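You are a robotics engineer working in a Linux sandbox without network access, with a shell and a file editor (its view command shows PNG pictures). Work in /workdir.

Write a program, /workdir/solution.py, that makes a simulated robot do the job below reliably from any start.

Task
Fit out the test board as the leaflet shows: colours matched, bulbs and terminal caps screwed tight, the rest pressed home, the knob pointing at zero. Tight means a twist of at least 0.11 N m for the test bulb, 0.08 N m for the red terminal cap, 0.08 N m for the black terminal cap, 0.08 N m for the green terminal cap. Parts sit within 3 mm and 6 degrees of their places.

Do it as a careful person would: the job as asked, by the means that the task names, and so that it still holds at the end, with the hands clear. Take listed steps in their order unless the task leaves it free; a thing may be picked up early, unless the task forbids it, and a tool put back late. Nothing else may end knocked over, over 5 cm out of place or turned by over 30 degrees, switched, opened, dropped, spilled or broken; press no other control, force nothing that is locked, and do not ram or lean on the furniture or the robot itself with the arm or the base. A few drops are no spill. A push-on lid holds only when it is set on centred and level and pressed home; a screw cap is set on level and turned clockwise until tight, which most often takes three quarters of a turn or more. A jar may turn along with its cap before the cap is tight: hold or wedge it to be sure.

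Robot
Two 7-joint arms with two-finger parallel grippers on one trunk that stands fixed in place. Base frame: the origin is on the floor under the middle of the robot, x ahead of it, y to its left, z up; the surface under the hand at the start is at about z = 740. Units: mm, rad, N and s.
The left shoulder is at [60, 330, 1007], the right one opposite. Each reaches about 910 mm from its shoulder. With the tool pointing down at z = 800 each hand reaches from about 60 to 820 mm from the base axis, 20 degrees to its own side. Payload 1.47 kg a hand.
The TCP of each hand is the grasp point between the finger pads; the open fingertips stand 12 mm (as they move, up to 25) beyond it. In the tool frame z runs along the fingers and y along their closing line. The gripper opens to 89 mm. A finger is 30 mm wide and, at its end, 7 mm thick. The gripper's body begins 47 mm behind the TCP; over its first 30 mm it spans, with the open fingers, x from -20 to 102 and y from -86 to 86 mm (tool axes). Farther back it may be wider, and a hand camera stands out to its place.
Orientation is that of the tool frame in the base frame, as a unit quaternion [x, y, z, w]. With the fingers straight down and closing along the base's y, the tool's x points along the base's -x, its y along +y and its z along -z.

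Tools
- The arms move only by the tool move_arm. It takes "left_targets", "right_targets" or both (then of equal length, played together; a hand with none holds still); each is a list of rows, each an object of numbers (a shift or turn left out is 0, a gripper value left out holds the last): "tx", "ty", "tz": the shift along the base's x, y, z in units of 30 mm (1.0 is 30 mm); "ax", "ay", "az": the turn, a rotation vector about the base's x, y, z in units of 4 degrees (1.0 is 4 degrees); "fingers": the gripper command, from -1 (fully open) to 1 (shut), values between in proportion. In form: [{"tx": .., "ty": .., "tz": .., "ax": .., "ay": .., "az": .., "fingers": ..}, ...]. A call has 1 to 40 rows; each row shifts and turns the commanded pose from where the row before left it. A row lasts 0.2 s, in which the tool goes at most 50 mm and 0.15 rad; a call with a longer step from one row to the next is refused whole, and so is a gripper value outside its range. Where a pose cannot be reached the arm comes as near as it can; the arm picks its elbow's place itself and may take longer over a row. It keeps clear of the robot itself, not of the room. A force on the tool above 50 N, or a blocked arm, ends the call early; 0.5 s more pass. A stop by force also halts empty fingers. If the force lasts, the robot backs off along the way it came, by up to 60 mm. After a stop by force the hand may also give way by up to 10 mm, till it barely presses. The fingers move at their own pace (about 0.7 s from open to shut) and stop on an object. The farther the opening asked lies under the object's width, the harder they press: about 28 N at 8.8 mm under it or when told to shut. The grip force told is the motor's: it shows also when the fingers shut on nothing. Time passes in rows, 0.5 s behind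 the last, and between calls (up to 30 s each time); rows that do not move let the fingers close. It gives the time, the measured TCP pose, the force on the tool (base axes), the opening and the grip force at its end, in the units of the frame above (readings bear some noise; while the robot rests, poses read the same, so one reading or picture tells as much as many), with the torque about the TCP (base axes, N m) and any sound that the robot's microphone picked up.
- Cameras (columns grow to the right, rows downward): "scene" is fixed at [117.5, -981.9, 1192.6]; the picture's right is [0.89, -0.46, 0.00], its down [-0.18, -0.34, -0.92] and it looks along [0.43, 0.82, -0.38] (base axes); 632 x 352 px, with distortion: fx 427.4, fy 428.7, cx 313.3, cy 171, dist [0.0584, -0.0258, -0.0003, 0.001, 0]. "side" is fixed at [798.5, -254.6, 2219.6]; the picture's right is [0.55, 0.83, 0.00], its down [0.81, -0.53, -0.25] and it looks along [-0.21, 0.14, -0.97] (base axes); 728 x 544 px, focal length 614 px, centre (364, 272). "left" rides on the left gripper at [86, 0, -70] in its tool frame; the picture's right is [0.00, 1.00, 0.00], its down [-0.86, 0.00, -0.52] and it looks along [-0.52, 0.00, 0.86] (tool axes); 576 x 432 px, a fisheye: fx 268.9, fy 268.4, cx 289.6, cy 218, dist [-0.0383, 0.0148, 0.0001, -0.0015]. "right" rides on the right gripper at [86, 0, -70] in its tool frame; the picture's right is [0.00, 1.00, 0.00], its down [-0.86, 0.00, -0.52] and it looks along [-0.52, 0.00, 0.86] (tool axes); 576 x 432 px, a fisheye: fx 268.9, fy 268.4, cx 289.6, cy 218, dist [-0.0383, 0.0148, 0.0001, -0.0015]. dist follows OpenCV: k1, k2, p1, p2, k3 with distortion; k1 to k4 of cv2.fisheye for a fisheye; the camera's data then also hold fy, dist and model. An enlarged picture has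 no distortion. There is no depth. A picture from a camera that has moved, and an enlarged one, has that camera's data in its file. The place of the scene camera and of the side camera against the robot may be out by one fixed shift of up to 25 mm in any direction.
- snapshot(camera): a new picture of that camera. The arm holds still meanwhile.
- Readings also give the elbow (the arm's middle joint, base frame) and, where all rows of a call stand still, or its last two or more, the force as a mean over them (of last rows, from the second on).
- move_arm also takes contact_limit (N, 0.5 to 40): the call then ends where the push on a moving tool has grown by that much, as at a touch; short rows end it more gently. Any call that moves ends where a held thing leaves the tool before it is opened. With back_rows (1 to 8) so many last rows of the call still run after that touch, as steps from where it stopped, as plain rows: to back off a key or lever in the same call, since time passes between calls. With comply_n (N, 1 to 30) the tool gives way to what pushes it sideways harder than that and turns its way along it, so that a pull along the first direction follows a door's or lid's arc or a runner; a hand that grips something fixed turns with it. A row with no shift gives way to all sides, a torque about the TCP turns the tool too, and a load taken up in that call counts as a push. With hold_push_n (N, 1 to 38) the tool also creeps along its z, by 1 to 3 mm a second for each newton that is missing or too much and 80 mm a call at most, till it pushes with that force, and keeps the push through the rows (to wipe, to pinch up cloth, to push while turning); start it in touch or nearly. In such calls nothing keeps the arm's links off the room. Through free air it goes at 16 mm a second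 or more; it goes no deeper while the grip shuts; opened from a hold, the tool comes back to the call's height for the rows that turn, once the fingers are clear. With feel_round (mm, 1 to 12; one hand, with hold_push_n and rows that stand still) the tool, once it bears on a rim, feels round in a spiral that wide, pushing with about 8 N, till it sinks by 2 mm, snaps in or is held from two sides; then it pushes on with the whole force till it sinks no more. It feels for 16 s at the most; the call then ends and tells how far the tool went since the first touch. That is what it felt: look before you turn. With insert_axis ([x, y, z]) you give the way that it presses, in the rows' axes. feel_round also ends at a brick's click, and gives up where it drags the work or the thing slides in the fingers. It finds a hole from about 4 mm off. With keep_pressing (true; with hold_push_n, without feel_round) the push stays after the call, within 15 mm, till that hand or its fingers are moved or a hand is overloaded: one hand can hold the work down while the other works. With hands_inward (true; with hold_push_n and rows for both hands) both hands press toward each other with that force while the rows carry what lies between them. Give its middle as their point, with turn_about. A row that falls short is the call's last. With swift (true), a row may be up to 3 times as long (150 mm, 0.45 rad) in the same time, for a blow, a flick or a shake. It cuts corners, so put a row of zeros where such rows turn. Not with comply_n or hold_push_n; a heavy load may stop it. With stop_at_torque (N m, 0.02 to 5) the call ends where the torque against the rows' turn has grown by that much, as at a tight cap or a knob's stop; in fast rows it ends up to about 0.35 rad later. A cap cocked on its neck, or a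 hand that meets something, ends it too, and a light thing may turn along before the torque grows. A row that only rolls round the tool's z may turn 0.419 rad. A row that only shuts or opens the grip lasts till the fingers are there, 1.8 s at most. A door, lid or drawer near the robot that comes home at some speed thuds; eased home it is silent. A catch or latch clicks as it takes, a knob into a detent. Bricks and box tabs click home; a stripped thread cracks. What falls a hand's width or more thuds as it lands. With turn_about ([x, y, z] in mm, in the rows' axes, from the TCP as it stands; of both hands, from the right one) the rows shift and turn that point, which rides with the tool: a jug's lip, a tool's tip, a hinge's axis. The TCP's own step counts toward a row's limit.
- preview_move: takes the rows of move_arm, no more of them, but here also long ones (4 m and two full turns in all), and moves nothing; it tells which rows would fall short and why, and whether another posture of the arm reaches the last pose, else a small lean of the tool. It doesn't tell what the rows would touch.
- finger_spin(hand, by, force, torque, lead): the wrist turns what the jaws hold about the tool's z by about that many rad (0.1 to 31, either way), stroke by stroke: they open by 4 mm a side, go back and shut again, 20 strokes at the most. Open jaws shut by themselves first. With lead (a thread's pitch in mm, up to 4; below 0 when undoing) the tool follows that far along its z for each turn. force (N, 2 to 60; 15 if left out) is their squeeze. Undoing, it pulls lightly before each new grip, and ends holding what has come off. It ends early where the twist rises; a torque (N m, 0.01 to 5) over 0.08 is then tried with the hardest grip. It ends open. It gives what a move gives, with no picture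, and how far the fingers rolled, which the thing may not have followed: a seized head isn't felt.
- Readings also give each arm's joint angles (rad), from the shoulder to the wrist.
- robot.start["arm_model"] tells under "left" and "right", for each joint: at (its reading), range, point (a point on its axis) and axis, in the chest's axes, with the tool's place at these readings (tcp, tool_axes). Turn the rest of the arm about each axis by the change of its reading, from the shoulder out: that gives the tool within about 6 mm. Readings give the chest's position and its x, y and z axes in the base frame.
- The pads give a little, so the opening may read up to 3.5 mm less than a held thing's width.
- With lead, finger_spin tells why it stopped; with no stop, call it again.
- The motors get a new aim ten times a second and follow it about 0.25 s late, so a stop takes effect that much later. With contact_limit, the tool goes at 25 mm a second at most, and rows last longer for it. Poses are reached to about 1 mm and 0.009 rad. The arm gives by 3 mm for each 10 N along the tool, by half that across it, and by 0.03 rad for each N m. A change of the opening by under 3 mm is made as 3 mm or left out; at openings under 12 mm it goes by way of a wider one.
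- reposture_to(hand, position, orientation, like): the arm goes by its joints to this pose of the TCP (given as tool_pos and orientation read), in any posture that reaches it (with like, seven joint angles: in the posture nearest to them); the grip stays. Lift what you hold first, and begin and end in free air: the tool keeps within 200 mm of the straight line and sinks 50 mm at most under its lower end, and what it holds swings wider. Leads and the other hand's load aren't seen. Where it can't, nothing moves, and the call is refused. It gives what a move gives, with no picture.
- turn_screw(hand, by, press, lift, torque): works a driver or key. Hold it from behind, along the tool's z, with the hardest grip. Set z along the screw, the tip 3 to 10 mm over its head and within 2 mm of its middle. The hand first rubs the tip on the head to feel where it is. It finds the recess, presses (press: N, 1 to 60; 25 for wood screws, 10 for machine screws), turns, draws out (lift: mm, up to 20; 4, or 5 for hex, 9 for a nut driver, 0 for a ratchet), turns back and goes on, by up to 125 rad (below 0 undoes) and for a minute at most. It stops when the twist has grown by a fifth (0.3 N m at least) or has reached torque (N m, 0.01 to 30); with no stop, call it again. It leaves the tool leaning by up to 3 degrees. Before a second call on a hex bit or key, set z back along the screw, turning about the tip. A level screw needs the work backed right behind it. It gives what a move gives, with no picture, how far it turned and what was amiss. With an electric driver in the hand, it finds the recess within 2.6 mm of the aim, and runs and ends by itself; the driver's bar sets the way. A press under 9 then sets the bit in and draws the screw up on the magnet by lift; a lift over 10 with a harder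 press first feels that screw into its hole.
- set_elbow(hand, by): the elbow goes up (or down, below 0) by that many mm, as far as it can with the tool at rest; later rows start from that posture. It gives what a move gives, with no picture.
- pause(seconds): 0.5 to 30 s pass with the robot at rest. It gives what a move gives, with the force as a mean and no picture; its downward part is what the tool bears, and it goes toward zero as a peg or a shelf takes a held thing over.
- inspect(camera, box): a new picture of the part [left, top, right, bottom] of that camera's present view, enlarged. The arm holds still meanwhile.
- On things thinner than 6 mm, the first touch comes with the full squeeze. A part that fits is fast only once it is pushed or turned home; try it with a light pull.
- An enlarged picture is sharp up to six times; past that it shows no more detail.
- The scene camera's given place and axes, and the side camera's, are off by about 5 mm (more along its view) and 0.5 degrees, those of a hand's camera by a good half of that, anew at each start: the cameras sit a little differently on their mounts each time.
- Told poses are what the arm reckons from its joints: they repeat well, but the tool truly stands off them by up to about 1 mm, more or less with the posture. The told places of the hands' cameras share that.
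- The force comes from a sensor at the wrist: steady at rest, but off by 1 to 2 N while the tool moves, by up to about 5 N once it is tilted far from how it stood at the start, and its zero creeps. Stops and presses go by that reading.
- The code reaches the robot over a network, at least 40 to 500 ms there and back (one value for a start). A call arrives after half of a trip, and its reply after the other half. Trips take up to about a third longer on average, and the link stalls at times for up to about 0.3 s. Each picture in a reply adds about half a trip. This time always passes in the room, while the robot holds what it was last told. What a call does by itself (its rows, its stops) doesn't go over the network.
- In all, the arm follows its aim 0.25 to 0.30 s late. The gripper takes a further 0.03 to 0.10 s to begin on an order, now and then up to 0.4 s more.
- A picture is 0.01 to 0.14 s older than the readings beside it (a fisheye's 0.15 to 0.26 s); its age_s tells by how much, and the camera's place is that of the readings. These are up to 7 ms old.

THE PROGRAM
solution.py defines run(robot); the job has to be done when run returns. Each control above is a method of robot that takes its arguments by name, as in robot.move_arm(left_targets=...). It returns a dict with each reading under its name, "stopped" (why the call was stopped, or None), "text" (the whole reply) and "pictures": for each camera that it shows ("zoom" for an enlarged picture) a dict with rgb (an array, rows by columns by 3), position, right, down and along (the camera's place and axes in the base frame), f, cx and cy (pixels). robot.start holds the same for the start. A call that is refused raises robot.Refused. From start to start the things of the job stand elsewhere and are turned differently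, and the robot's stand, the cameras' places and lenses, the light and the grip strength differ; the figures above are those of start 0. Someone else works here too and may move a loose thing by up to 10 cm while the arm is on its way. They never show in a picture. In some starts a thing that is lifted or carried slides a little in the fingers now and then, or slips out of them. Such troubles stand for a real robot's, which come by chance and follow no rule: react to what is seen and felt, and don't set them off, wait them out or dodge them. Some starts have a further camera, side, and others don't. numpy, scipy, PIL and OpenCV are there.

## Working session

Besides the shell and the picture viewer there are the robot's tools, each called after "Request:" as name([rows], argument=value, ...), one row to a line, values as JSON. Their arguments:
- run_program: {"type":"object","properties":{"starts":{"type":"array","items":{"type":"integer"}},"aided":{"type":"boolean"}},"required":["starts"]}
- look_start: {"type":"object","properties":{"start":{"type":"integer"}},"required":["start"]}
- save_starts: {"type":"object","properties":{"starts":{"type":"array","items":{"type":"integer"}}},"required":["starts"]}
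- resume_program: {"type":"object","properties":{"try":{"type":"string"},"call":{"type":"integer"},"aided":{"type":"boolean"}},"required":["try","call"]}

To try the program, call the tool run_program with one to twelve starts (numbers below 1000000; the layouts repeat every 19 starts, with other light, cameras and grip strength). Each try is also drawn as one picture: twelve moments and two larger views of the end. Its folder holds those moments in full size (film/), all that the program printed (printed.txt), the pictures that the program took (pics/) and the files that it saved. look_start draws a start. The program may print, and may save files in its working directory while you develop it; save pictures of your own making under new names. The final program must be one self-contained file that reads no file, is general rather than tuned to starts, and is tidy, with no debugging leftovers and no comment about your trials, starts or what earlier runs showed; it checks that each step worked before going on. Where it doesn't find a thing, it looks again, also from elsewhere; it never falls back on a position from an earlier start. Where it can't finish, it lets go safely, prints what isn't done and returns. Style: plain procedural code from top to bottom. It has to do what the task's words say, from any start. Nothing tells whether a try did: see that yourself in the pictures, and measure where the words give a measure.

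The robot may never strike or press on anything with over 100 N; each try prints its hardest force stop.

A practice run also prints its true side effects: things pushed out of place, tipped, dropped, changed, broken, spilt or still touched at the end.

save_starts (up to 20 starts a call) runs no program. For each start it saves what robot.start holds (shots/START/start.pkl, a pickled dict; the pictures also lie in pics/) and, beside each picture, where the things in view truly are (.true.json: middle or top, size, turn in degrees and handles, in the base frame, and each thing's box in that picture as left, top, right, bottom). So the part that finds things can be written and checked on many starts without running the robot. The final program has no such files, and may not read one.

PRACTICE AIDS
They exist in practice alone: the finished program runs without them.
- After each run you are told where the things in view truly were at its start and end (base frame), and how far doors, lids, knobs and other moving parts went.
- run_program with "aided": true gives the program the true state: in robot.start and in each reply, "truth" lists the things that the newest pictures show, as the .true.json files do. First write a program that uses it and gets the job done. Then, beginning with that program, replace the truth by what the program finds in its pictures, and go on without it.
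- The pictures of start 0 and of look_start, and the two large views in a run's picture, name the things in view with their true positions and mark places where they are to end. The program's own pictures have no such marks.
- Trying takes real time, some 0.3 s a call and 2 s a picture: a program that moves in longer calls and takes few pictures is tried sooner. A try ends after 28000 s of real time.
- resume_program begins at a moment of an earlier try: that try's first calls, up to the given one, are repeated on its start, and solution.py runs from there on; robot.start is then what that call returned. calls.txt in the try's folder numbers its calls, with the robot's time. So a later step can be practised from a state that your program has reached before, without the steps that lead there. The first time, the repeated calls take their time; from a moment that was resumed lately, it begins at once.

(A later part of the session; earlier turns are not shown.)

```bash
cd /workdir && cat dev/src/a_base.py dev/src/b_shapes.py
```

```text
"""Fits out the test board: fuses, bulbs, capacitors, links, knob, lenses, terminal caps.

The hand cameras survey the table and are trued up on the holes of the board. A part that stands
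upright is taken from above. A part that lies is picked up by one hand and passed to the other,
which takes it along its axis. What is out of reach for that is first laid down somewhere better.
Lengths are in mm, poses are 4 x 4 matrices in the base frame.
"""
import re
from functools import lru_cache
from itertools import islice, product
from types import SimpleNamespace

import cv2
import numpy as np
from scipy.optimize import least_squares
from scipy.spatial import ConvexHull
from scipy.spatial.distance import cdist
from scipy.spatial.transform import Rotation

HANDS = ("left", "right")
OTHER = {"left": "right", "right": "left"}
SIDE = {"left": 1, "right": -1}
X, Y, Z = np.eye(3)
OPEN = 89.0

world = SimpleNamespace()  # the robot, its last readings and all that is known of the table


class Setback(Exception):
    """A step did not work out; its part has to be looked for and tried again."""


# ---------------------------------------------------------------- poses

def unit(v):
    v = np.asarray(v, float)
    return v / np.maximum(np.linalg.norm(v, axis=-1, keepdims=True), 1e-9)


def heading(degrees):
    return np.array([np.cos(np.radians(degrees)), np.sin(np.radians(degrees)), 0.0])


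def pose(rotation=np.eye(3), position=(0, 0, 0)):
    result = np.eye(4)
    result[:3, :3], result[:3, 3] = rotation, position
    return result


def shift(vector):
    return pose(position=vector)


def turn(axis, degrees):
    return pose(Rotation.from_rotvec(np.radians(degrees) * np.asarray(axis, float)).as_matrix())


def frame(x, z, position=(0, 0, 0)):
    """The pose with this z axis whose x axis is nearest to the given one."""
    z = unit(z)
    y = unit(np.cross(z, x))
    return pose(np.column_stack([np.cross(y, z), y, z]), position)


def inverse(a):
    return pose(a[:3, :3].T, -a[:3, :3].T @ a[:3, 3])


def apply(a, points):
    return np.asarray(points, float) @ a[:3, :3].T + a[:3, 3]


def twist(a, b):
    """The rotation vector that turns pose a into pose b."""
    return Rotation.from_matrix(b[:3, :3] @ a[:3, :3].T).as_rotvec()


def apart(a, b):
    """Distance in mm and angle in degrees between two poses."""
    return np.linalg.norm(a[:3, 3] - b[:3, 3]), np.degrees(np.linalg.norm(twist(a, b)))


def close(a, b, distance, degrees):
    return bool(np.less(apart(a, b), (distance, degrees)).all())


# ---------------------------------------------------------------- the arms

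SHOULDER = {"left": np.array([60.0, 330, 1007]), "right": np.array([60.0, -330, 1007])}
UPPER_ARM = np.array([52.5, 0, 293])
FOREARM = np.array([-77.5, 0, 342.5])
WRIST = np.array([-76.0, 0, 247])
JOINT_RANGE = np.array([[-2.95, 2.95], [-1.92, 1.95], [-2.95, 2.95], [0.2, 2.9],
                        [-2.95, 2.95], [-1.55, 3.0], [-2.95, 2.95]])
FLANGE_TO_TOOL = np.diag([-1.0, -1, 1])


def rotations(axis, angles):
    angles = np.asarray(angles, float)
    result = np.zeros(angles.shape + (3, 3))
    i, j = (axis + 1) % 3, (axis + 2) % 3
    result[..., axis, axis] = 1
    result[..., i, i] = result[..., j, j] = np.cos(angles)
    result[..., j, i], result[..., i, j] = np.sin(angles), -np.sin(angles)
    return result


def elbow_and_wrist(hand, q):
    sign = -SIDE[hand]
    upper = rotations(2, sign * q[..., 0]) @ rotations(1, q[..., 1]) @ rotations(2, sign * q[..., 2])
    elbow = SHOULDER[hand] + upper @ UPPER_ARM
    return elbow, elbow + upper @ rotations(1, q[..., 3]) @ FOREARM


def tool_at(hand, q):
    links = [rotations(1, angle) if k % 2 else rotations(2, -SIDE[hand] * angle) for k, angle in enumerate(q)]
    link6 = np.linalg.multi_dot(links[:6])
    return pose(link6 @ links[6] @ FLANGE_TO_TOOL, elbow_and_wrist(hand, q)[1] + link6 @ WRIST)


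def wrap(angle):
    return (angle + np.pi) % (2 * np.pi) - np.pi


def postures(hand, goal):
    """All joint angles that reach a tool pose, sampled along the last joint."""
    sign = -SIDE[hand]
    q7 = np.arange(-2.8, 2.8, 0.025)
    link6 = goal[:3, :3] @ FLANGE_TO_TOOL @ rotations(2, -sign * q7)
    reach = goal[:3, 3] - link6 @ WRIST - SHOULDER[hand]
    upper, fore = np.linalg.norm(UPPER_ARM), np.linalg.norm(FOREARM)
    cosine = ((reach ** 2).sum(1) - upper ** 2 - fore ** 2) / (2 * upper * fore)
    q4 = np.arccos(np.clip(cosine, -1, 1)) + np.arctan2(*UPPER_ARM[::2]) - np.arctan2(*FOREARM[::2])
    in4 = rotations(1, -q4) @ UPPER_ARM + FOREARM
    in6 = np.einsum("nji,nj->ni", link6, reach)
    sine = -in6[:, 1] / in4[:, 0]
    possible = (np.abs(cosine) < 0.98) & (np.abs(sine) < 1)
    q7, q4, in4, in6, sine, link6 = (a[possible] for a in (q7, q4, in4, in6, sine, link6))
    found = []
    for q5 in (np.arcsin(sine), wrap(np.pi - np.arcsin(sine))):
        q6 = wrap(np.arctan2(in4[:, 0] * np.cos(q5), in4[:, 2]) - np.arctan2(in6[:, 0], in6[:, 2]))
        link3 = link6 @ rotations(1, -q6) @ rotations(2, -q5) @ rotations(1, -q4)
        for way in (1, -1):
            q1 = np.arctan2(way * link3[:, 1, 2], way * link3[:, 0, 2])
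            q2 = way * np.arccos(np.clip(link3[:, 2, 2], -1, 1))
            q3 = np.arctan2(way * link3[:, 2, 1], -way * link3[:, 2, 0])
            found.append(np.column_stack([sign * q1, q2, sign * q3, q4, sign * q5, q6, q7]))
    q = np.vstack(found)
    return q[((q > JOINT_RANGE[:, 0]) & (q < JOINT_RANGE[:, 1])).all(1)]


def strain(q):
    """How awkward a posture is: twisted links, a wound-up or straight wrist, a stretched arm."""
    return (0.6 * q[..., 2] ** 2 + 0.3 * q[..., 4] ** 2 + 4 * np.maximum(np.abs(q[..., 6]) - 2.3, 0) ** 2
            + 3 * np.maximum(0.9 - q[..., 3], 0) ** 2)


def posture(hand, goal, near=None):
    """The easiest joint angles, with the elbow up, that reach a tool pose; None if there are none."""
    if np.linalg.norm(apply(goal, -WRIST[2] * Z) - SHOULDER[hand]) > 725:
        return None
    q = postures(hand, goal)
    if near is not None:
        q = q[np.abs(q[:, 6] - near[6]) < 1.5]
    if not len(q):
        return None
    cost = strain(q) - elbow_and_wrist(hand, q)[0][:, 2] / 150
    return q[cost.argmin()] if strain(q[cost.argmin()]) < 2.2 else None


# ---------------------------------------------------------------- shapes, made of convex solids

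def solid(points, colour=None):
    """The convex hull of the points, with its planes and its edges and the two faces at each."""
    points = np.asarray(points, float)
    hull = ConvexHull(points)
    ends, faces = [], []
    for face, (corners, neighbours) in enumerate(zip(hull.simplices, hull.neighbors)):
        for k, neighbour in enumerate(neighbours):
            normals = hull.equations[[face, neighbour], :3]
            if face < neighbour and normals[0] @ normals[1] < 0.9999:
                ends.append(points[np.delete(corners, k)])
                faces.append(normals)
    return SimpleNamespace(points=points[hull.vertices], planes=np.unique(hull.equations.round(4), axis=0),
                           triangles=points[hull.simplices], ends=np.array(ends), faces=np.array(faces),
                           colour=colour)


def box(x, y, z):
    return np.array(list(product(x, y, z)), float)


def lathe(profile, y=0.0, sides=24):
    """Points of a round body about an axis along z; the profile lists radius and height."""
    return np.array([r * heading(360 * k / sides) + [0, y, z] for r, z in profile for k in range(sides)])


def surface(solids, spacing):
    """Points all over the solids, about that far apart."""
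    points = []
    for a, b, c in np.vstack([s.triangles for s in solids]):
        count = int(max(np.linalg.norm(b - a), np.linalg.norm(c - a), np.linalg.norm(c - b)) / spacing) + 2
        i, j = np.triu_indices(count)
        points.append(a + np.outer(i, b - c) / (count - 1) + np.outer(j, c - a) / (count - 1))
    points = np.vstack(points)
    return points[np.unique((points / spacing).round(), axis=0, return_index=True)[1]]


def tip(width):
    """How far the fingertips stand beyond the TCP at this opening."""
    return np.sqrt(55 ** 2 - (width / 2 - 9) ** 2) - 29.9


@lru_cache(None)
def finger_solids(width):
    inner, end = width / 2, tip(width)
    knuckle, level = 50 + 0.41 * width, -32 - 0.41 * width
    link = [(inner + 2, end - 40), (inner + 18, end - 42), (knuckle, level), (knuckle, level - 18), (15, -70)]
    finger = [box((-15, 15), (inner, inner + 7.5), (end - 40, end)),
              box((-8, 8), (inner + 7, inner + 13), (end - 42, end - 10)),
              np.array([(x, y, z) for x in (-13, 13) for y, z in link])]
    return [solid(points * [1, side, 1]) for points in finger for side in (1, -1)]


PALM = [solid(np.vstack([box((-21, 30), (-53, 53), (-47, -75)), lathe([(42, -120), (42, -160)], sides=8)])),
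        solid(box((-57, -28), (-14, 14), (-78, -122))),
        solid(np.vstack([box((70, 112), (-17, 17), (-64, -100)), box((30, 40), (-17, 17), (-110, -150))]))]

PALM_POINTS = surface(PALM, 8.0)


@lru_cache(None)
def pad_points(width):
    return surface(finger_solids(width)[:4], 2.5)


@lru_cache(None)
def hand_points(width):
    """The hand's surface in the tool frame: dense at the fingers, sparser behind them."""
    return np.vstack([pad_points(width), surface(finger_solids(width)[4:], 6.0), PALM_POINTS])


def edge_samples(solids):
    """Points about a millimetre apart on all edges, with direction, the faces beside them and their solid."""
    rows = []
    for number, body in enumerate(solids):
        for (a, b), faces in zip(body.ends, body.faces):
            length = np.linalg.norm(b - a)
            count = max(round(length), 1)
            rows += [np.r_[a + (b - a) * (k + 0.5) / count, unit(b - a), faces.ravel(), length / count, number]
                     for k in range(count)]
    rows = np.array(rows)
    return SimpleNamespace(points=rows[:, :3], along=rows[:, 3:6], faces=rows[:, 6:12].reshape(-1, 2, 3),
                           length=rows[:, 12], solid=rows[:, 13].astype(int))


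# ---------------------------------------------------------------- the parts and the board
# A part's z runs up its axis from the face that meets its seat; its pins lie along its y.

def make_kind(name, family, solids, shank, hold, entry, waists, lying=90):
    """Heights on the axis: a hand that passes the part on keeps under shank, one that sets it in comes down to
    hold, one that only moves it takes a waist. Entry is how far above its seat it first meets it."""
    corners = np.vstack([s.points for s in solids])
    low, high = corners.min(0), corners.max(0)
    return SimpleNamespace(name=name, family=family, solids=solids, colour=solids[0].colour, corners=corners,
                           points=surface(solids, 1.8), edges=edge_samples(solids), lying=lying,
                           shank=shank, hold=hold, entry=entry, waists=waists, round=family not in ("fuse", "link"),
                           small=high[2] < 20, bottom=low[2], top=high[2], middle=(low + high) / 2,
                           radius=np.linalg.norm(corners - (low + high) / 2, axis=1).max())


def pins(radius, length, spacing, colour):
    return [solid(lathe([(radius, -length), (radius, 1)], y, 10), colour) for y in (-spacing, spacing)]


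def slab(x, y, z, rounding):
    """A box about the z axis with its edges cut off."""
    return np.vstack([box((-x + a, x - a), (-y + b, y - b), (z[0] + c, z[1] - c))
                      for a, b, c in rounding * (1 - np.eye(3))])


def dome(radius, centre, first):
    return [(radius * np.cos(a), centre + radius * np.sin(a)) for a in np.radians(np.arange(first, 90, 14))]


FUSE = make_kind("fuse", "fuse",
                 [solid(slab(12, 27, (0, 9), 0.7), "white"), solid(slab(7, 21, (8, 24), 1.0), "white")]
                 + [solid(box((-0.75, 0.75), (y - 4, y + 4), (-12, 1)), "brass") for y in (-15, 15)],
                 shank=9, hold=11, entry=12, waists=[4.5], lying=108)
BULB = make_kind("bulb", "bulb",
                 [solid(lathe(dome(22.5, 52.5, -42) + [(13, 28)]), "white"),
                  solid(lathe([(13, 20), (14.5, 31)]), "white"), solid(lathe([(4, 0), (13, 4.5), (13, 21)]), "metal")],
                 shank=22, hold=44, entry=12, waists=[52.5, 10], lying=79)
LINK = make_kind("link", "link", [solid(slab(6, 14.5, (0, 22), 1.0), "black")] + pins(1.85, 12, 9.5, "metal"),
                 shank=9, hold=4, entry=12, waists=[11, 6, 16])
CAPACITORS = [make_kind(colour + " capacitor", "capacitor",
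                        [solid(lathe([(width / 2, 0), (width / 2, height)]), colour)] + pins(1.5, 9, 6, "brass"),
                        shank=height - 26, hold=height - 24, entry=9, waists=[height / 2, 9, height - 9])
              for colour, width, height in (("black", 25, 46), ("yellow", 27, 50), ("blue", 30, 52), ("red", 32, 56))]
KNOB = make_kind("knob", "knob", [solid(lathe([(16, 0), (16, 17.5), (14.5, 19)]), "black")],
                 shank=7, hold=4, entry=10.5, waists=[9])
LENSES = [make_kind(colour + " lens", "lens", [solid(lathe([(8.5, 0)] + dome(8.5, 7.5, 0)), colour)],
                    shank=3, hold=2.5, entry=8.3, waists=[5]) for colour in ("orange", "green")]
CAPS = [make_kind(colour + " terminal cap", "cap", [solid(lathe([(9.4, 0), (9.4, 17), (8.6, 18)]), colour)],
                  shank=7, hold=5, entry=3.6, waists=[9]) for colour in ("red", "black", "green")]
KINDS = [FUSE, BULB, *CAPACITORS, LINK, KNOB, *LENSES, *CAPS]

# The board's frame lies in the middle of its face, x away from the robot.
BOARD_HEIGHT = 32.0
COLUMNS = (148, 92, 36, -20)
LINK_HOLES = {"OUT": -77.5, "IN": -58.5}

# The leaflet's steps in their order: the kind of part and its pose on the board.
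STEPS = ([(FUSE, shift([72, y, 18]) @ turn(Z, 90)) for y in (-90, -145)]
         + [(BULB, shift([74, y, 6.5])) for y in (140, 60)]
         + [(kind, shift([6, y, 14.1])) for kind, y in zip(CAPACITORS, COLUMNS)]
         + [(LINK, shift([LINK_HOLES[way], y, 16.4]) @ turn(Z, 90)) for way, y in zip(("OUT", "IN", "IN", "OUT"), COLUMNS)]
         + [(KNOB, shift([-8, -94, 4.5]))]
         + [(kind, shift([x, -156, 3])) for kind, x in zip(LENSES, (12, -26))]
         + [(kind, shift([-74, y, 10])) for kind, y in zip(CAPS, (-72, -116, -160))])

HOLES = np.array([(x, y, 16.45) for x in (-49, -68, -87) for y in COLUMNS]
                 + [(6, y + side, 14.15) for side in (-6, 6) for y in COLUMNS])

BOARD_BODIES = ([box((-114, 114), (-184, 184), (-BOARD_HEIGHT, 0)), box((50, 98), (-44, 4), (0, 12))]
                + [box((-11, 11), (183 * side, 207 * side), (-BOARD_HEIGHT, -26)) for side in (-1, 1)]
                + [box((-96, -40), (y - 9, y + 9), (0, 16)) for y in COLUMNS]
                + [box((42, 102), (y - 15, y + 15), (0, 18)) for y in (-90, -145)]
                + [lathe([(radius, 0), (radius, height)], y) + x * X for x, y, radius, height in
                   [(6, y, 17, 14) for y in COLUMNS] + [(74, y, 22, 27.5) for y in (140, 60)]
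                   + [(-8, -94, 4, 15), (12, -156, 6, 11.5), (-26, -156, 6, 11.5)]
                   + [(-74, y, r, h) for y in (-72, -116, -160) for r, h in ((11, 10), (3, 21.5))]])
```

```bash
cd /workdir && cat dev/src/c_motion.py dev/src/d_views.py
```

```text
# ---------------------------------------------------------------- keeping clear of things

CELL = 2.0
MAP_CORNER = np.array([0.0, -900])
MAP_SHAPE = (620, 900)
ROOMY = 12  # clearance for travelling
ARM_RADIUS = 70


def cells(points):
    index = ((np.asarray(points)[..., :2] - MAP_CORNER) / CELL).round().astype(int)
    return np.clip(index[..., 0], 0, MAP_SHAPE[0] - 1), np.clip(index[..., 1], 0, MAP_SHAPE[1] - 1)


def redraw(without=()):
    """Renews the map of heights from the fixtures and from the parts that are not in a hand."""
    heights = world.fixtures.copy()
    for part in world.parts:
        if part.pose is not None and not any(part is other for other in without):
            points = apply(part.pose, part.kind.points)
            np.maximum.at(heights, cells(points), points[:, 2])
    world.heights = {0: heights}


def heights(margin):
    """The map of heights with every thing grown by a margin; fingers may graze the bare table."""
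    if margin not in world.heights:
        size = 2 * int(margin / CELL) + 1
        kernel = cv2.getStructuringElement(cv2.MORPH_ELLIPSE if margin <= ROOMY else cv2.MORPH_RECT, (size, size))
        grown = cv2.dilate(world.heights[0], kernel)
        world.heights[margin] = grown + margin * ((grown > world.table + 0.5) | (margin >= ROOMY))
    return world.heights[margin]


def free(points, margin):
    return (points[:, 2] > heights(margin)[cells(points)]).all()


def outline(hand, width=None):
    """Points of a hand and of what it holds, in the tool frame."""
    points = hand_points(round(max(opening(hand), 0) if width is None else width))
    part = world.held[hand]
    return points if part is None else np.vstack([points, apply(part.grip[hand], part.kind.points[::4])])


def arm_points(hand, place, q):
    """Points along the middle of an arm, from its foot to its flange."""
    joints = [SHOULDER[hand] - 260 * Z, SHOULDER[hand], *elbow_and_wrist(hand, q), apply(place, -190 * Z)]
    return np.vstack([np.linspace(a, b, 6) for a, b in zip(joints, joints[1:])])


def fits(hand, place, q, points, margin):
    """Whether hand and arm keep off the table's things and off the arm's own foot."""
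    arm, hand_in_base = arm_points(hand, place, q), apply(place, points)
    return (free(hand_in_base, margin) and free(arm[12:], ARM_RADIUS)
            and cdist(hand_in_base[::12], arm[:12]).min() > ARM_RADIUS + 25)


def gap_between_arms(first, second):
    """Each of the two is given as the points of its hand and the points along its arm."""
    return min(cdist(first[0], second[0]).min(), cdist(first[0], second[1]).min() - ARM_RADIUS,
               cdist(first[1], second[0]).min() - ARM_RADIUS, cdist(first[1], second[1]).min() - 2 * ARM_RADIUS)


def limb(hand, place, q, points):
    return apply(place, points[::12]), arm_points(hand, place, q)


# ---------------------------------------------------------------- moving

def call(name, **arguments):
    reply = getattr(world.robot, name)(**arguments)
    if "left_tool_pos" in reply:
        world.readings = reply
    for line in re.findall(r"heard:(.*)", reply["text"]):
        world.sounds += re.findall(r"[a-z]+", line)
    record(name, arguments, reply)  #DBG
    return reply


def tool(hand):
    return pose(Rotation.from_quat(world.readings[hand + "_orientation"]).as_matrix(),
                world.readings[hand + "_tool_pos"])


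def joints(hand):
    return np.array(world.readings[hand + "_joint angles"])


def opening(hand):
    return world.readings[hand + "_width"]


def finger_command(width):
    return float(np.clip(1 - 2 * width / OPEN, -1, 1))


def set_fingers(hand, width):
    call("move_arm", **{hand + "_targets": [{"fingers": finger_command(width)}]})
    return opening(hand)


def between(start, goal, step):
    """Poses on the straight way to a goal, no more than a step or a row's turn apart."""
    distance, angle = apart(start, goal)
    swing = twist(start, goal)
    return [pose(Rotation.from_rotvec(t * swing).as_matrix() @ start[:3, :3], (1 - t) * start[:3, 3] + t * goal[:3, 3])
            for t in np.linspace(0, 1, int(max(distance / step, angle / 7)) + 2)[1:]]


def follow(hand, way, **options):
    """Moves through the poses and lets the arm settle. Returns why it was stopped, or None."""
    rows = [dict(zip(("tx", "ty", "tz", "ax", "ay", "az"),
                     np.r_[(b[:3, 3] - a[:3, 3]) / 30, np.degrees(twist(a, b)) / 4].tolist()))
            for a, b in zip([tool(hand)] + way, way)] + [{}, {}]
    for first in range(0, len(rows), 40):
        stopped = call("move_arm", **{hand + "_targets": rows[first:first + 40]}, **options)["stopped"]
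        if stopped:
            return stopped
    return None


def straight(hand, goal, step=30.0):
    return follow(hand, between(tool(hand), goal, step))


def approach(hand, goal, along, limit=5, slowly=5):
    """Goes to a pose along a direction, the last millimetres slowly, and stops at a touch.

    Returns how far short of the pose it is.
    """
    distance = (goal - tool(hand))[:3, 3] @ along
    lined_up, near = (shift(-back * along) @ goal for back in (max(distance - 15, slowly), slowly))
    way = between(tool(hand), lined_up, 5) + between(lined_up, near, 5) + between(near, goal, 1.3)
    follow(hand, way, contact_limit=limit)
    return (goal - tool(hand))[:3, 3] @ along


def swing(hand, goal, q):
    """Moves by the joints to a pose. Returns why it was stopped or refused, or None."""
    log("swing", hand, goal[:3, 3], "dq", q - joints(hand))  #DBG
    try:
        return call("reposture_to", hand=hand, position=goal[:3, 3].tolist(), like=q.tolist(),
                    orientation=Rotation.from_matrix(goal[:3, :3]).as_quat().tolist())["stopped"]
    except world.robot.Refused as refusal:
        log("refused", refusal)  #DBG
        return str(refusal)


def passable(hand, way, margin):
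    """Whether a hand can pass through these poses and postures while the other holds still.

    With no margin given, only the other arm is in question, as on the way straight up.
    """
    points, other = outline(hand), OTHER[hand]
    still = limb(other, tool(other), joints(other), outline(other))
    least_gap = min(35, gap_between_arms(limb(hand, tool(hand), joints(hand), points), still) - 3)
    return (all(margin is None or fits(hand, place, q, points, margin) for place, q in way)
            and all(gap_between_arms(limb(hand, place, q, points), still) > least_gap for place, q in way))


def can_slide(hand, start, goal, margin):
    """Whether the straight way is clear; start and goal are a pose and its posture each."""
    way = between(start[0], goal[0], 15)
    return passable(hand, list(zip(way, np.linspace(start[1], goal[1], len(way) + 1)[1:])), margin)


def can_swing(hand, start, goal):
    """Whether the even move of all joints is clear, and keeps so near the line that the arm will take it."""
    count = int((np.abs(goal[1] - start[1]) * [700, 700, 700, 600, 300, 300, 130]).max() / 20) + 3
    way = [(tool_at(hand, q), q) for q in np.linspace(start[1], goal[1], count)]
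    track = np.array([place[:3, 3] for place, _ in way])
    return (np.linalg.norm(track - np.linspace(track[0], track[-1], count), axis=1).max() < 160
            and track[:, 2].min() > track[[0, -1], 2].min() - 30 and passable(hand, way, ROOMY))


def raised(hand, stop, level):
    """A pose and its posture lifted to a level, and drawn toward the shoulder if the arm needs that."""
    place, q = stop
    inward = unit((SHOULDER[hand] - place[:3, 3]) * [1, 1, 0])
    for back in (0, 30, 70, 120) if level > place[2, 3] + 5 else ():
        lifted = shift((level - place[2, 3]) * Z + back * inward) @ place
        lifted_q = posture(hand, lifted, q)
        if lifted_q is not None:
            return lifted, lifted_q
    return stop


def halfway(hand, start, goal):
    """The pose and posture midway on the line between two others, or None."""
    q = (start[1] + goal[1]) / 2
    place = pose(tool_at(hand, q)[:3, :3], (start[0][:3, 3] + goal[0][:3, 3]) / 2)
    q = posture(hand, place, q)
    return None if q is None else (place, q)


def next_leg(hand, goal):
    """The first leg of a clear way to a goal: the pose, and the posture if it is to go by the joints.

    Short ways go straight. Others go up, across by the joints, perhaps by way of a further stop, and down.
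    """
    here, ideal = (tool(hand), joints(hand)), posture(hand, tool(hand), joints(hand))
    end = goal, posture(hand, goal, here[1])
    short = (end[1] is not None and apart(here[0], goal)[1] < 30 and np.linalg.norm((goal - here[0])[:2, 3]) < 260
             and can_slide(hand, here, end, ROOMY if np.linalg.norm((goal - here[0])[:2, 3]) > 40 else 2))
    if short and (ideal is None or np.abs(ideal - here[1]).max() < 0.7 or not free(apply(here[0], outline(hand)), 40)):
        return goal, None
    end = goal, posture(hand, goal)
    for detour, rise in product(range(4), (0, 150, 200, 250, 300)) if end[1] is not None else ():
        up, over = (raised(hand, stop, world.table + rise) for stop in (here, end))
        stops = [[], [halfway(hand, up, over)], [rest_stop(hand)], [rest_stop(hand, 0)]][detour] + [over]
        if (stops[0] is not None and all(can_swing(hand, a, b) for a, b in zip([up] + stops, stops))
                and can_slide(hand, over, end, 2) and can_slide(hand, here, up, None)):
            return stops[0] if up is here else (up[0], None)
    return (goal, None) if short else None


def travel(hand, goal, width=None):
    """Takes a hand through free air to a goal, with the other hand out of the way if need be."""
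    if width is not None and abs(opening(hand) - width) > 2:
        set_fingers(hand, width)
    misses = 0
    for _ in range(8):
        leg = next_leg(hand, goal)
        if leg is None and world.held[OTHER[hand]] is None and not resting(OTHER[hand]) and goal is not REST[hand]:
            rest(OTHER[hand])
            leg = next_leg(hand, goal)
        if leg is None:
            raise Setback("there is no clear way for the " + hand + " hand")
        if straight(hand, leg[0]) if leg[1] is None else swing(hand, *leg):
            raise Setback("the " + hand + " hand was stopped on its way")
        if close(tool(hand), goal, 3, 1.5):
            return
        misses += not close(tool(hand), leg[0], 3, 1.5)
        if misses > 1:
            break
    raise Setback("the " + hand + " hand did not get there")


def beside_shoulder(hand, bearing):
    outward = heading(SIDE[hand] * bearing)
    return frame(outward, -Z, SHOULDER[hand] + 370 * outward)


REST = {hand: beside_shoulder(hand, 35) for hand in HANDS}


def rest_stop(hand, bearing=35):
    return beside_shoulder(hand, bearing), posture(hand, beside_shoulder(hand, bearing))


def resting(hand):
    return apart(tool(hand), REST[hand])[0] < 20


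def rest(hand):
    if not resting(hand):
        travel(hand, REST[hand])


# ---------------------------------------------------------------- pictures

def camera_pose(picture):
    return frame(picture["right"], picture["along"], picture["position"])


def photo(hand, target, radius):
    """An enlarged picture from a hand's camera of what lies within a radius round a point."""
    lens = world.robot.start["pictures"][hand]
    x, y, z = apply(inverse(tool(hand) @ world.mount[hand] @ world.mount_error[hand]), target)
    off_axis = np.arctan2(np.hypot(x, y), z)
    middle = [lens["cx"], lens["cy"]] + lens["f"] * off_axis * (1 + lens["dist"][0] * off_axis ** 2) * unit([x, y])
    half = np.clip(lens["f"] * np.arctan2(radius, np.linalg.norm([x, y, z])), 40, 150)
    middle = np.clip(middle, half, np.array(lens["rgb"].shape[1::-1]) - half)
    picture = call("inspect", camera=hand, box=[int(v) for v in np.r_[middle - half, middle + half]])["pictures"]["zoom"]
    view = SimpleNamespace(hand=hand, rgb=picture["rgb"], f=picture["f"], told=camera_pose(picture),
                           centre=np.array([picture["cx"], picture["cy"]]),
                           hands={h: (tool(h), max(round(opening(h)), 0)) for h in HANDS})
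    record_view(view)  #DBG
    return view


def eye(view):
    return view.told @ world.mount_error[view.hand]


def project(view, points):
    local = apply(inverse(eye(view)), points)
    return view.f * local[..., :2] / np.maximum(local[..., 2:], 1.0) + view.centre


def onto_level(view, pixels, level):
    """Where the rays of pixels meet a level plane."""
    camera, flat = eye(view), (np.asarray(pixels, float) - view.centre) / view.f
    rays = np.concatenate([flat, np.ones(flat.shape[:-1] + (1,))], -1) @ camera[:3, :3].T
    return camera[:3, 3] + rays * (level - camera[2, 3]) / rays[..., 2:]


def viewpoint(hand, target, direction, distance, outward, pitch):
    """The tool pose whose camera looks at a target along a direction, pitched off the tool's z."""
    place = frame(outward, direction) @ turn(Y, pitch)
    return shift(target - distance * unit(direction) - apply(place, world.mount[hand][:3, 3])) @ place


def look(target, radius, distance, direction=-Z, hands=HANDS, yaw=0):
    """Moves a camera to look at a point, as nearly along the direction as it can, and takes a picture."""
    choices = []
    for hand, tilt, side, spin, pitch in product(hands, (0, 14, 28, 42), range(0, 360, 45), (0, -50, 50), (14, 26, 2)):
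        if tilt or not side:
            along = -Z * np.cos(np.radians(tilt)) + heading(side) * np.sin(np.radians(tilt))
            outward = apply(turn(Z, yaw + spin), target - SHOULDER[hand]) * [1, 1, 0]
            cost = (np.degrees(np.arccos(np.clip(along @ unit(direction), -1, 1))) + abs(spin) / 4 + abs(pitch - 14) / 4
                    + np.linalg.norm(target - tool(hand)[:3, 3]) / 100)
            choices.append((cost, hand, along, outward, pitch))
    tried = 0
    for _, hand, along, outward, pitch in sorted(choices, key=lambda choice: choice[0]):
        place = viewpoint(hand, target, along, distance, outward, pitch)
        q = posture(hand, place)
        if q is not None and fits(hand, place, q, outline(hand, OPEN), ROOMY) and tried < 4:
            tried += 1
            try:
                travel(hand, place, OPEN)
                return photo(hand, target, radius)
            except Setback:
                log("look failed", target)  #DBG
    return None


def survey():
    """Pictures of the whole table from above, each place from two sides."""
    views = []
    for hand in HANDS:
        rest(OTHER[hand])
        for column, y in enumerate((80, 240, 400, 560)):
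            for x in (320, 550, 780)[::1 if column % 2 == 0 else -1]:
                views.append(look(np.array([x, SIDE[hand] * y, world.table]), 180, 370, hands=[hand]))
    return [view for view in views if view is not None]


def begin(robot):
    """What is known before anything has been looked at: whatever stands far off may be tall."""
    world.robot, world.readings, world.sounds = robot, robot.start, []
    world.parts, world.held = [], dict.fromkeys(HANDS)
    world.mount = {h: inverse(tool(h)) @ camera_pose(robot.start["pictures"][h]) for h in HANDS}
    world.mount_error = {h: np.eye(4) for h in HANDS}
    world.cast = dict.fromkeys(HANDS, (0.0, 0.0))
    world.table = 740.0
    x = MAP_CORNER[0] + CELL * np.arange(MAP_SHAPE[0])
    profile = np.interp(x, [560, 720, 860, 862], [100, 280, 280, 900])
    world.fixtures = np.tile(world.table + profile[:, None], (1, MAP_SHAPE[1])).astype(np.float32)
    redraw()
```

```bash
cd /workdir && cat dev/src/e_scene.py dev/src/f_fit.py
```

```text
# ---------------------------------------------------------------- colours

# Bounds of log(red / green), log(green / blue) and log brightness.
COLOURS = {"table": ((0.2, 0.56), (-0.05, 0.23), (0, 9)),
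           "cream": ((-0.06, 0.12), (0.09, 0.3), (4.7, 9)),
           "wood": ((0.06, 0.42), (0.24, 0.7), (0, 9)),
           "black": ((-0.16, 0.19), (-0.16, 0.19), (0, 4.9)),
           "white": ((-0.15, 0.18), (-0.15, 0.18), (4.55, 9)),
           "metal": ((-0.16, 0.2), (-0.16, 0.19), (0, 9)),
           "brass": ((-0.05, 0.55), (0.24, 2), (0, 9)),
           "red": ((0.56, 3), (-0.1, 0.42), (0, 9)),
           "orange": ((0.12, 1.2), (0.4, 3), (0, 9)),
           "yellow": ((-0.15, 0.24), (0.43, 3), (0, 9)),
           "green": ((-3, -0.22), (0.15, 2), (0, 9)),
           "blue": ((-2, -0.1), (-2, -0.12), (0, 9))}
TABLE_TONE = (0.37, 0.09)


def tones(view, rgb):
    red, green, blue = np.moveaxis(np.log(rgb[..., :3] + np.float32(4)), -1, 0)
    cast = world.cast[view.hand]
    return np.stack([red - green - cast[0], green - blue - cast[1], (red + green + blue) / 3], -1)


def likeness(tone, colour):
    """From 1, well within the colour's bounds, to -1, well outside them."""
    low, high = np.float32(COLOURS[colour]).T
    inside = np.minimum(tone - low, high - tone) / np.float32([0.05, 0.05, 0.15])
    return np.clip(np.minimum(np.minimum(inside[..., 0], inside[..., 1]), inside[..., 2]), -1, 1)


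def balance_colours(views):
    """Measures each camera's colour cast on the table top."""
    for hand in HANDS:
        world.cast[hand] = (0.0, 0.0)
        tone = np.vstack([tones(v, v.rgb[::8, ::8]).reshape(-1, 3) for v in views if v.hand == hand])
        world.cast[hand] = (np.median(tone[likeness(tone, "table") > 0, :2], axis=0) - TABLE_TONE).tolist()


def overhead(view, image, corner, shape, step, level):
    """A view's image laid onto a level grid whose rows run along x; NaN where it shows nothing."""
    lens = np.array([[view.f, 0, view.centre[0]], [0, view.f, view.centre[1]], [0, 0, 1]])
    grid = np.array([[0, step, corner[0]], [step, 0, corner[1]], [0, 0, level], [0, 0, 1]])
    return cv2.warpPerspective(np.float32(image), lens @ inverse(eye(view))[:3] @ grid, shape[::-1],
                               flags=cv2.INTER_LINEAR | cv2.WARP_INVERSE_MAP, borderValue=(np.nan,) * 4)


def mosaic(views, images, level, combine=np.add):
    """The views' images over the whole map: their mean, or their least or greatest; -1 where none shows."""
    total, count = np.zeros(MAP_SHAPE, np.float32), np.zeros(MAP_SHAPE, np.float32)
    for view, image in zip(views, images):
        layer = overhead(view, image, MAP_CORNER, MAP_SHAPE, CELL, level)
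        shown = np.isfinite(layer)
        total = np.where(shown, np.where(count > 0, combine(total, layer), layer), total)
        count += shown
    return np.where(count > 0, total / (np.maximum(count, 1) if combine is np.add else 1), -1)


def colour_mosaic(views, colour, level, combine=np.add):
    return mosaic(views, (likeness(tones(v, v.rgb), colour) for v in views), level, combine)


def patches(mask, least_area):
    """The connected patches of a map, largest first, each as its points' x and y."""
    count, labels, stats, _ = cv2.connectedComponentsWithStats(np.uint8(mask))
    return [np.float32(MAP_CORNER + CELL * np.argwhere(labels == k))
            for k in sorted(range(1, count), key=lambda k: -stats[k, 4]) if stats[k, 4] * CELL ** 2 >= least_area]


def paint(image, points, value):
    """Fills the convex hull of points given as column and row."""
    hull = cv2.convexHull(np.int32(np.clip(points, -8000, 8000) * 16))
    return cv2.fillConvexPoly(image, hull, value, shift=4)


def footprint(points):
    return paint(np.zeros(MAP_SHAPE, np.uint8), (points[:, 1::-1] - MAP_CORNER[::-1]) / CELL, 1) > 0


def opened(mask, size):
    return cv2.morphologyEx(np.uint8(mask), cv2.MORPH_OPEN, np.ones((size, size))) > 0


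# ---------------------------------------------------------------- the board and the cameras

def find_board(views):
    """Roughly: where a cream rectangle of the board's size fits best."""
    cream = np.float32(colour_mosaic(views, "cream", world.table + BOARD_HEIGHT))
    best = -np.inf
    for yaw in range(-20, 21, 2):
        pattern = np.zeros((200, 240), np.float32)
        for grow, value in ((14, -1), (0, 1)):
            corners = apply(turn(Z, yaw), box((-108 - grow, 108 + grow), (-178 - grow, 178 + grow), (0,)))
            paint(pattern, corners[:, 1::-1] / CELL + [120, 100], value)
        score = cv2.matchTemplate(cream, pattern, cv2.TM_CCORR)
        if score.max() > best:
            best, spot = score.max(), np.unravel_index(score.argmax(), score.shape)
            middle = MAP_CORNER + CELL * np.add(spot, [100, 120])
            world.board = shift([*middle, world.table + BOARD_HEIGHT]) @ turn(Z, yaw)


def peak(score):
    """Where a map is highest, to a fraction of a cell."""
    i, j = np.add(np.unravel_index(score[1:-1, 1:-1].argmax(), np.subtract(score.shape, 2)), 1)
    return [i, j] + np.clip([(a - c) / (2 * min(a + c - 2 * b, -1e-9))
                             for a, b, c in (score[i - 1:i + 2, j], score[i, j - 1:j + 2])], -1, 1)


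def find_holes(view, reach):
    """The board's empty holes in a view, as their numbers and pixels."""
    step, places, scores = 0.25, apply(world.board, HOLES), {}
    pattern = -np.float32(np.clip(2.2 - step * np.hypot(*np.mgrid[-18:19, -18:19]), 0, 0.4))
    count = int(reach / step)
    grey = view.rgb.mean(2)
    for number, place in enumerate(places):
        patch = overhead(view, grey, place[:2] - step * (count + 18), (2 * count + 37,) * 2, step, place[2])
        if np.isfinite(patch).all():
            scores[number] = cv2.matchTemplate(patch, pattern, cv2.TM_CCOEFF_NORMED)
    if len(scores) < 8:
        return [], []
    near = np.hypot(*(np.moveaxis(np.indices((2 * count + 1,) * 2), 0, -1) - peak(sum(scores.values()))).T).T < 8
    numbers = [n for n, score in scores.items() if score[near].max() > 0.6]
    spots = [places[n] + [*(step * (peak(np.where(near, scores[n], -1)) - count)), 0] for n in numbers]
    return numbers, project(view, np.reshape(spots, (-1, 3)))


def small_move(change):
    """The pose for three shifts in mm and a rotation vector in degrees."""
    return pose(Rotation.from_rotvec(np.radians(change[3:])).as_matrix(), change[:3])


def true_up(views):
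    """Fits the board's pose and the cameras' mounting errors to the holes; the arms may stand a little off."""
    rough, values = world.board, np.zeros(16)
    for reach in (10, 4):
        seen = [(view, *find_holes(view, reach)) for view in views]
        seen = [sight for sight in seen if len(sight[1]) >= 8]
        if min(sum(sight[0].hand == hand for sight in seen) for hand in HANDS) < 2:
            return False

        def misfit(values):
            world.board = rough @ small_move(np.r_[values[:3], 0, 0, values[3]])
            world.mount_error = {"left": small_move(values[4:10]), "right": small_move(values[10:16])}
            pixels = [(project(view, apply(world.board, HOLES[numbers]) + off) - spots).ravel() / 0.4
                      for (view, numbers, spots), off in zip(seen, values[16:].reshape(-1, 3))]
            return np.concatenate(pixels + [values[16:] / 0.4, values[2:3] / 0.7,
                                            values[4:16] / np.tile([3, 3, 3, 0.4, 0.4, 0.4], 2)])

        fit = least_squares(misfit, np.r_[values[:16], np.zeros(3 * len(seen))], loss="soft_l1", max_nfev=30)
        values, error = fit.x, np.median(np.abs(misfit(fit.x)))
        log("true_up", len(seen), sum(len(s[1]) for s in seen), error, world.board[:3, 3], values[3:16], np.abs(values[16:]).max())  #DBG
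    world.table = world.board[2, 3] - BOARD_HEIGHT
    return error < 1.5


# ---------------------------------------------------------------- the other fixtures

RACK_HEIGHT = 16.0
LEAFLET_HEIGHT = 275.0
LEAFLET_SLOPE = 2.2


def prism(corners, low, high):
    return np.array([(x, y, z) for x, y in corners for z in (low, high)])


def find_leaflet(views, on_table):
    """The ends of the leaflet's foot: the straight near edge of the large white patch, left end last."""
    white = colour_mosaic(views, "white", world.table, np.maximum) > 0
    bare = colour_mosaic(views, "table", world.table, np.maximum) > 0
    x = MAP_CORNER[0] + CELL * np.arange(MAP_SHAPE[0])[:, None]
    found = patches(opened(white & ~bare & on_table & (x > world.board[0, 3] + 120), 5), 15000)
    if not found:
        return None
    front = np.array([(found[0][found[0][:, 1] == y, 0].min(), y) for y in np.unique(found[0][:, 1])])
    lines = [np.polyfit(*front[[k, k + 40]].T[::-1], 1) for k in range(0, len(front) - 40, 3)]
    on_line = max((np.abs(np.polyval(line, front[:, 1]) - front[:, 0]) < 3 for line in lines), key=np.sum)
    line = np.polyfit(*front[on_line].T[::-1], 1)
    return np.array([[np.polyval(line, y), y, world.table] for y in front[on_line, 1][[0, -1]]])


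def map_fixtures(views):
    """Finds the table's edges, the racks and the leaflet, and draws them and the board into the map of heights."""
    table = patches(opened(colour_mosaic(views, "table", world.table) > 0.3, 5), 3000)
    (near, right), (far, left) = np.percentile(np.vstack(table), [0.02, 99.98], axis=0)
    world.table_top = box((near, far), (right, left), (world.table,))
    on_table = footprint(world.table_top)
    world.clutter = [apply(world.board, body) for body in BOARD_BODIES]
    rim = footprint(apply(world.board, box((-121, 121), (-191, 191), (0,))))
    wood = ~opened(colour_mosaic(views, "wood", world.table + RACK_HEIGHT - 1) < 0.4, 5)
    world.racks = []
    ground = np.moveaxis(np.indices(MAP_SHAPE), 0, -1) * CELL + MAP_CORNER
    fixtures = np.where(ground[..., 0] > far - 10, world.table + 900, world.table)
    foot = find_leaflet(views, on_table)
    if foot is not None:
        along, width = unit(foot[1] - foot[0]), np.linalg.norm(foot[1] - foot[0])
        leaflet = frame(np.cross(along, Z), Z, foot[0])
        back, across = np.moveaxis((ground - foot[0, :2]) @ leaflet[:2, :2], -1, 0)
        covered = (back > -2) & (across > -4) & (across < width + 4)
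        rise = np.clip(LEAFLET_SLOPE * (back + 4), 0, LEAFLET_HEIGHT)
        fixtures = np.maximum(fixtures, world.table + covered * rise)
        sheet = [(-2, 0), (LEAFLET_HEIGHT / LEAFLET_SLOPE, LEAFLET_HEIGHT), (230, LEAFLET_HEIGHT), (230, 0)]
        world.clutter.append(apply(leaflet, [(x, y, z) for x, z in sheet for y in (-4, width + 4)]))
        wood &= ~covered
    for patch in patches(opened(wood & on_table & ~rim, 15), 4000):
        world.racks.append(prism(cv2.boxPoints(cv2.minAreaRect(patch)), world.table, world.table + RACK_HEIGHT))
    for body in world.clutter[:len(BOARD_BODIES)] + world.racks:
        fixtures = np.maximum(fixtures, footprint(body) * body[:, 2].max())
    world.fixtures = np.float32(fixtures)
    log("table", near, far, right, left, "leaflet", None if foot is None else foot[:, :2].ravel(), "racks", [np.r_[r.mean(0)[:2], np.ptp(r, axis=0)[:2]] for r in world.racks])  #DBG
    redraw()


def get_bearings():
    """Surveys the table, finds the board, trues up the cameras on it and maps the fixtures. Gives the views."""
    views = survey()
    balance_colours(views)
    find_board(views)
    map_fixtures(views)
    close_ups = []
    for distance in (200, 250):
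        holes = apply(world.board, HOLES.mean(0))
        for hand in HANDS[::-1]:
            outward = unit((holes - SHOULDER[hand]) * [1, 1, 0])
            for yaw, lean in ((-110, 0 * Z), (-40, 0.5 * np.cross(outward, Z)), (0, 0.5 * outward), (110, 0 * Z)):
                close_ups.append(look(holes, 105, distance, lean - Z, [hand], yaw))
            rest(hand)
        if true_up(views + [view for view in close_ups if view is not None]):
            map_fixtures(views)
            return views
    raise Setback("the board was not found")


# ---------------------------------------------------------------- fitting a part's edges to pictures

PROFILE_STEP = 0.2


def hidden(points, camera, body):
    """Which points a convex solid hides from a camera, all in the solid's frame."""
    height = points @ body.planes[:, :3].T + body.planes[:, 3] + 0.05
    rate = (camera - points) @ body.planes[:, :3].T + 1e-9
    crossing = -height / rate
    return np.where(rate < 0, crossing, 0).max(1) < np.where(rate > 0, crossing, 1).min(1)


def visible_edges(kind, place, view):
    """The numbers of the edge samples that a view shows, and which of those lie on a solid's outline."""
    edges, camera = kind.edges, eye(view)[:3, 3]
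    local = apply(inverse(place), camera)
    facing = np.einsum("nfk,nk->nf", edges.faces, local - edges.points) > 0
    rim = facing[:, 0] != facing[:, 1]
    crease = facing.all(1) & ((edges.faces[:, 0] * edges.faces[:, 1]).sum(1) < 0.75)
    chosen = np.flatnonzero(rim | crease)
    for number, body in enumerate(kind.solids):
        chosen = chosen[(edges.solid[chosen] == number) | ~hidden(edges.points[chosen], local, body)]
    for hand_pose, width in view.hands.values():
        if np.linalg.norm(hand_pose[:3, 3] - place[:3, 3]) < 200:
            for body in finger_solids(width):
                points = apply(inverse(hand_pose) @ place, edges.points[chosen])
                chosen = chosen[~hidden(points, apply(inverse(hand_pose), camera), body)]
    pixels = project(view, apply(place, edges.points[chosen]))
    chosen = chosen[((pixels > 4) & (pixels < np.array(view.rgb.shape[1::-1]) - 5)).all(1)]
    return chosen, rim[chosen]


def edge_profiles(kind, place, view, axes, reach):
    """For each visible edge sample: how it moves across its edge for small moves about the axes,
    how much the picture looks like that edge at each distance across, and its weight."""
    chosen, rim = visible_edges(kind, place, view)
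    count = int(reach / PROFILE_STEP)
    if len(chosen) < 5:
        return np.zeros((0, 6)), np.zeros((0, 2 * count + 1)), np.zeros(0)
    edges = kind.edges
    points = apply(place, edges.points[chosen])
    pixels = project(view, points)
    scale = view.f / apply(inverse(eye(view)), points)[:, 2:]
    along = project(view, apply(place, edges.points[chosen] + edges.along[chosen])) - pixels
    weight = edges.length[chosen] * np.minimum(np.linalg.norm(along / scale, axis=1), 1)
    along = unit(along)
    across = along[:, ::-1] * [1, -1]
    outward = project(view, apply(place, edges.points[chosen] + edges.faces[chosen].sum(1))) - pixels
    across *= np.where((across * outward).sum(1, keepdims=True) < 0, -1, 1)
    moves = [project(view, apply(axes @ small_move(change) @ inverse(axes), points)) - pixels for change in np.eye(6)]
    slopes = np.einsum("jnk,nk->nj", moves, across / scale)

    blur = max(0.2 * float(np.median(scale)), 0.8)
    smooth = cv2.GaussianBlur(np.float32(view.rgb), (0, 0), blur)
    line = pixels[:, None] + PROFILE_STEP * np.arange(-count, count + 1)[:, None] * (scale * across)[:, None]

    def tone_at(offset):
        where = np.float32(line + offset[:, None])
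        return tones(view, cv2.remap(smooth, where, None, cv2.INTER_LINEAR, borderMode=cv2.BORDER_REPLICATE))

    sharp, skew = (np.linalg.norm((tone_at(blur * way) - tone_at(-blur * way)) * [1.5, 1.5, 1], axis=-1)
                   for way in (across, along))
    crest = sharp / (cv2.dilate(sharp, np.ones((1, 7))) + 1e-6)
    score = crest ** 2 * sharp ** 2 / (sharp ** 2 + 2 * skew ** 2 + 0.07 ** 2)
    tone = tone_at(0 * across)
    step_out = np.r_[np.ones(7), 0, -np.ones(7)][None] / 14
    for number, body in enumerate(kind.solids):
        own = rim & (edges.solid[chosen] == number)
        if own.any():
            score[own] += cv2.filter2D(np.float64(likeness(tone[own], body.colour)), -1, step_out)
        if body.colour != kind.colour:
            weight[own] *= 1.5
    return slopes, score, weight


def refine(kind, place, sights, axes, spread):
    """The pose near this one whose edges fit the pictures best, and how well they fit.

    Each sight is a view and the pose, in that view, of the frame in which place and axes are given.
    The spread tells how far the pose may be off along and about the axes, in mm and degrees.
    """
    random = np.random.default_rng(0)
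    spread, total, fit = np.array(spread, float), np.zeros(6), 0.0
    for share in (1, 0.5, 0.2):
        reach = min(2.5 * share * (spread[:3].max() + spread[3:].max() / 3), 12) + 2
        slopes, score, weight = (np.concatenate(a) for a in zip(*(
            edge_profiles(kind, base @ place, view, base @ axes, reach) for view, base in sights)))
        if weight.sum() < 15:
            return place, 0.0
        weight, rows = weight / weight.sum(), np.arange(len(weight))
        mean, scatter = np.zeros(6), np.diag(spread * share)
        for softness in (0.6, 0.5, 0.4, 0.3, 0.3, 0.2, 0.2, 0.15):
            soft = cv2.GaussianBlur(score, (21, 1), softness * (0.5 + share) / PROFILE_STEP)
            trials = mean + random.standard_normal((900 if softness == 0.6 else 250, 6)) @ scatter.T
            columns = np.clip((trials @ slopes.T / PROFILE_STEP + soft.shape[1] / 2).astype(int), 0, soft.shape[1] - 1)
            fits_of_trials = soft[rows, columns] @ weight
            best = np.argsort(0.008 * (((total + trials) / spread) ** 2).sum(1) - fits_of_trials)[:25]
            scatter = np.linalg.cholesky(1.3 * np.cov(trials[best].T) + np.diag((0.01 * spread) ** 2))
            mean, fit = trials[best[:12]].mean(0), fits_of_trials[best[:12]].mean()
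        place, total = axes @ small_move(mean) @ inverse(axes) @ place, total + mean
    return place, float(fit)


def best_roll(kind, place, sights, axes, spread):
    """Like refine, for a capacitor whose pins may stand at any angle about its axis."""
    place, _ = refine(kind, place, sights, axes, spread)
    about_axis = place @ shift(kind.middle)
    trials = [refine(kind, place @ turn(Z, roll), sights, about_axis, (0.3, 0.3, 0.5, 0.5, 0.5, 14))
              for roll in range(0, 180, 36)]
    return max(trials, key=lambda trial: trial[1])
```

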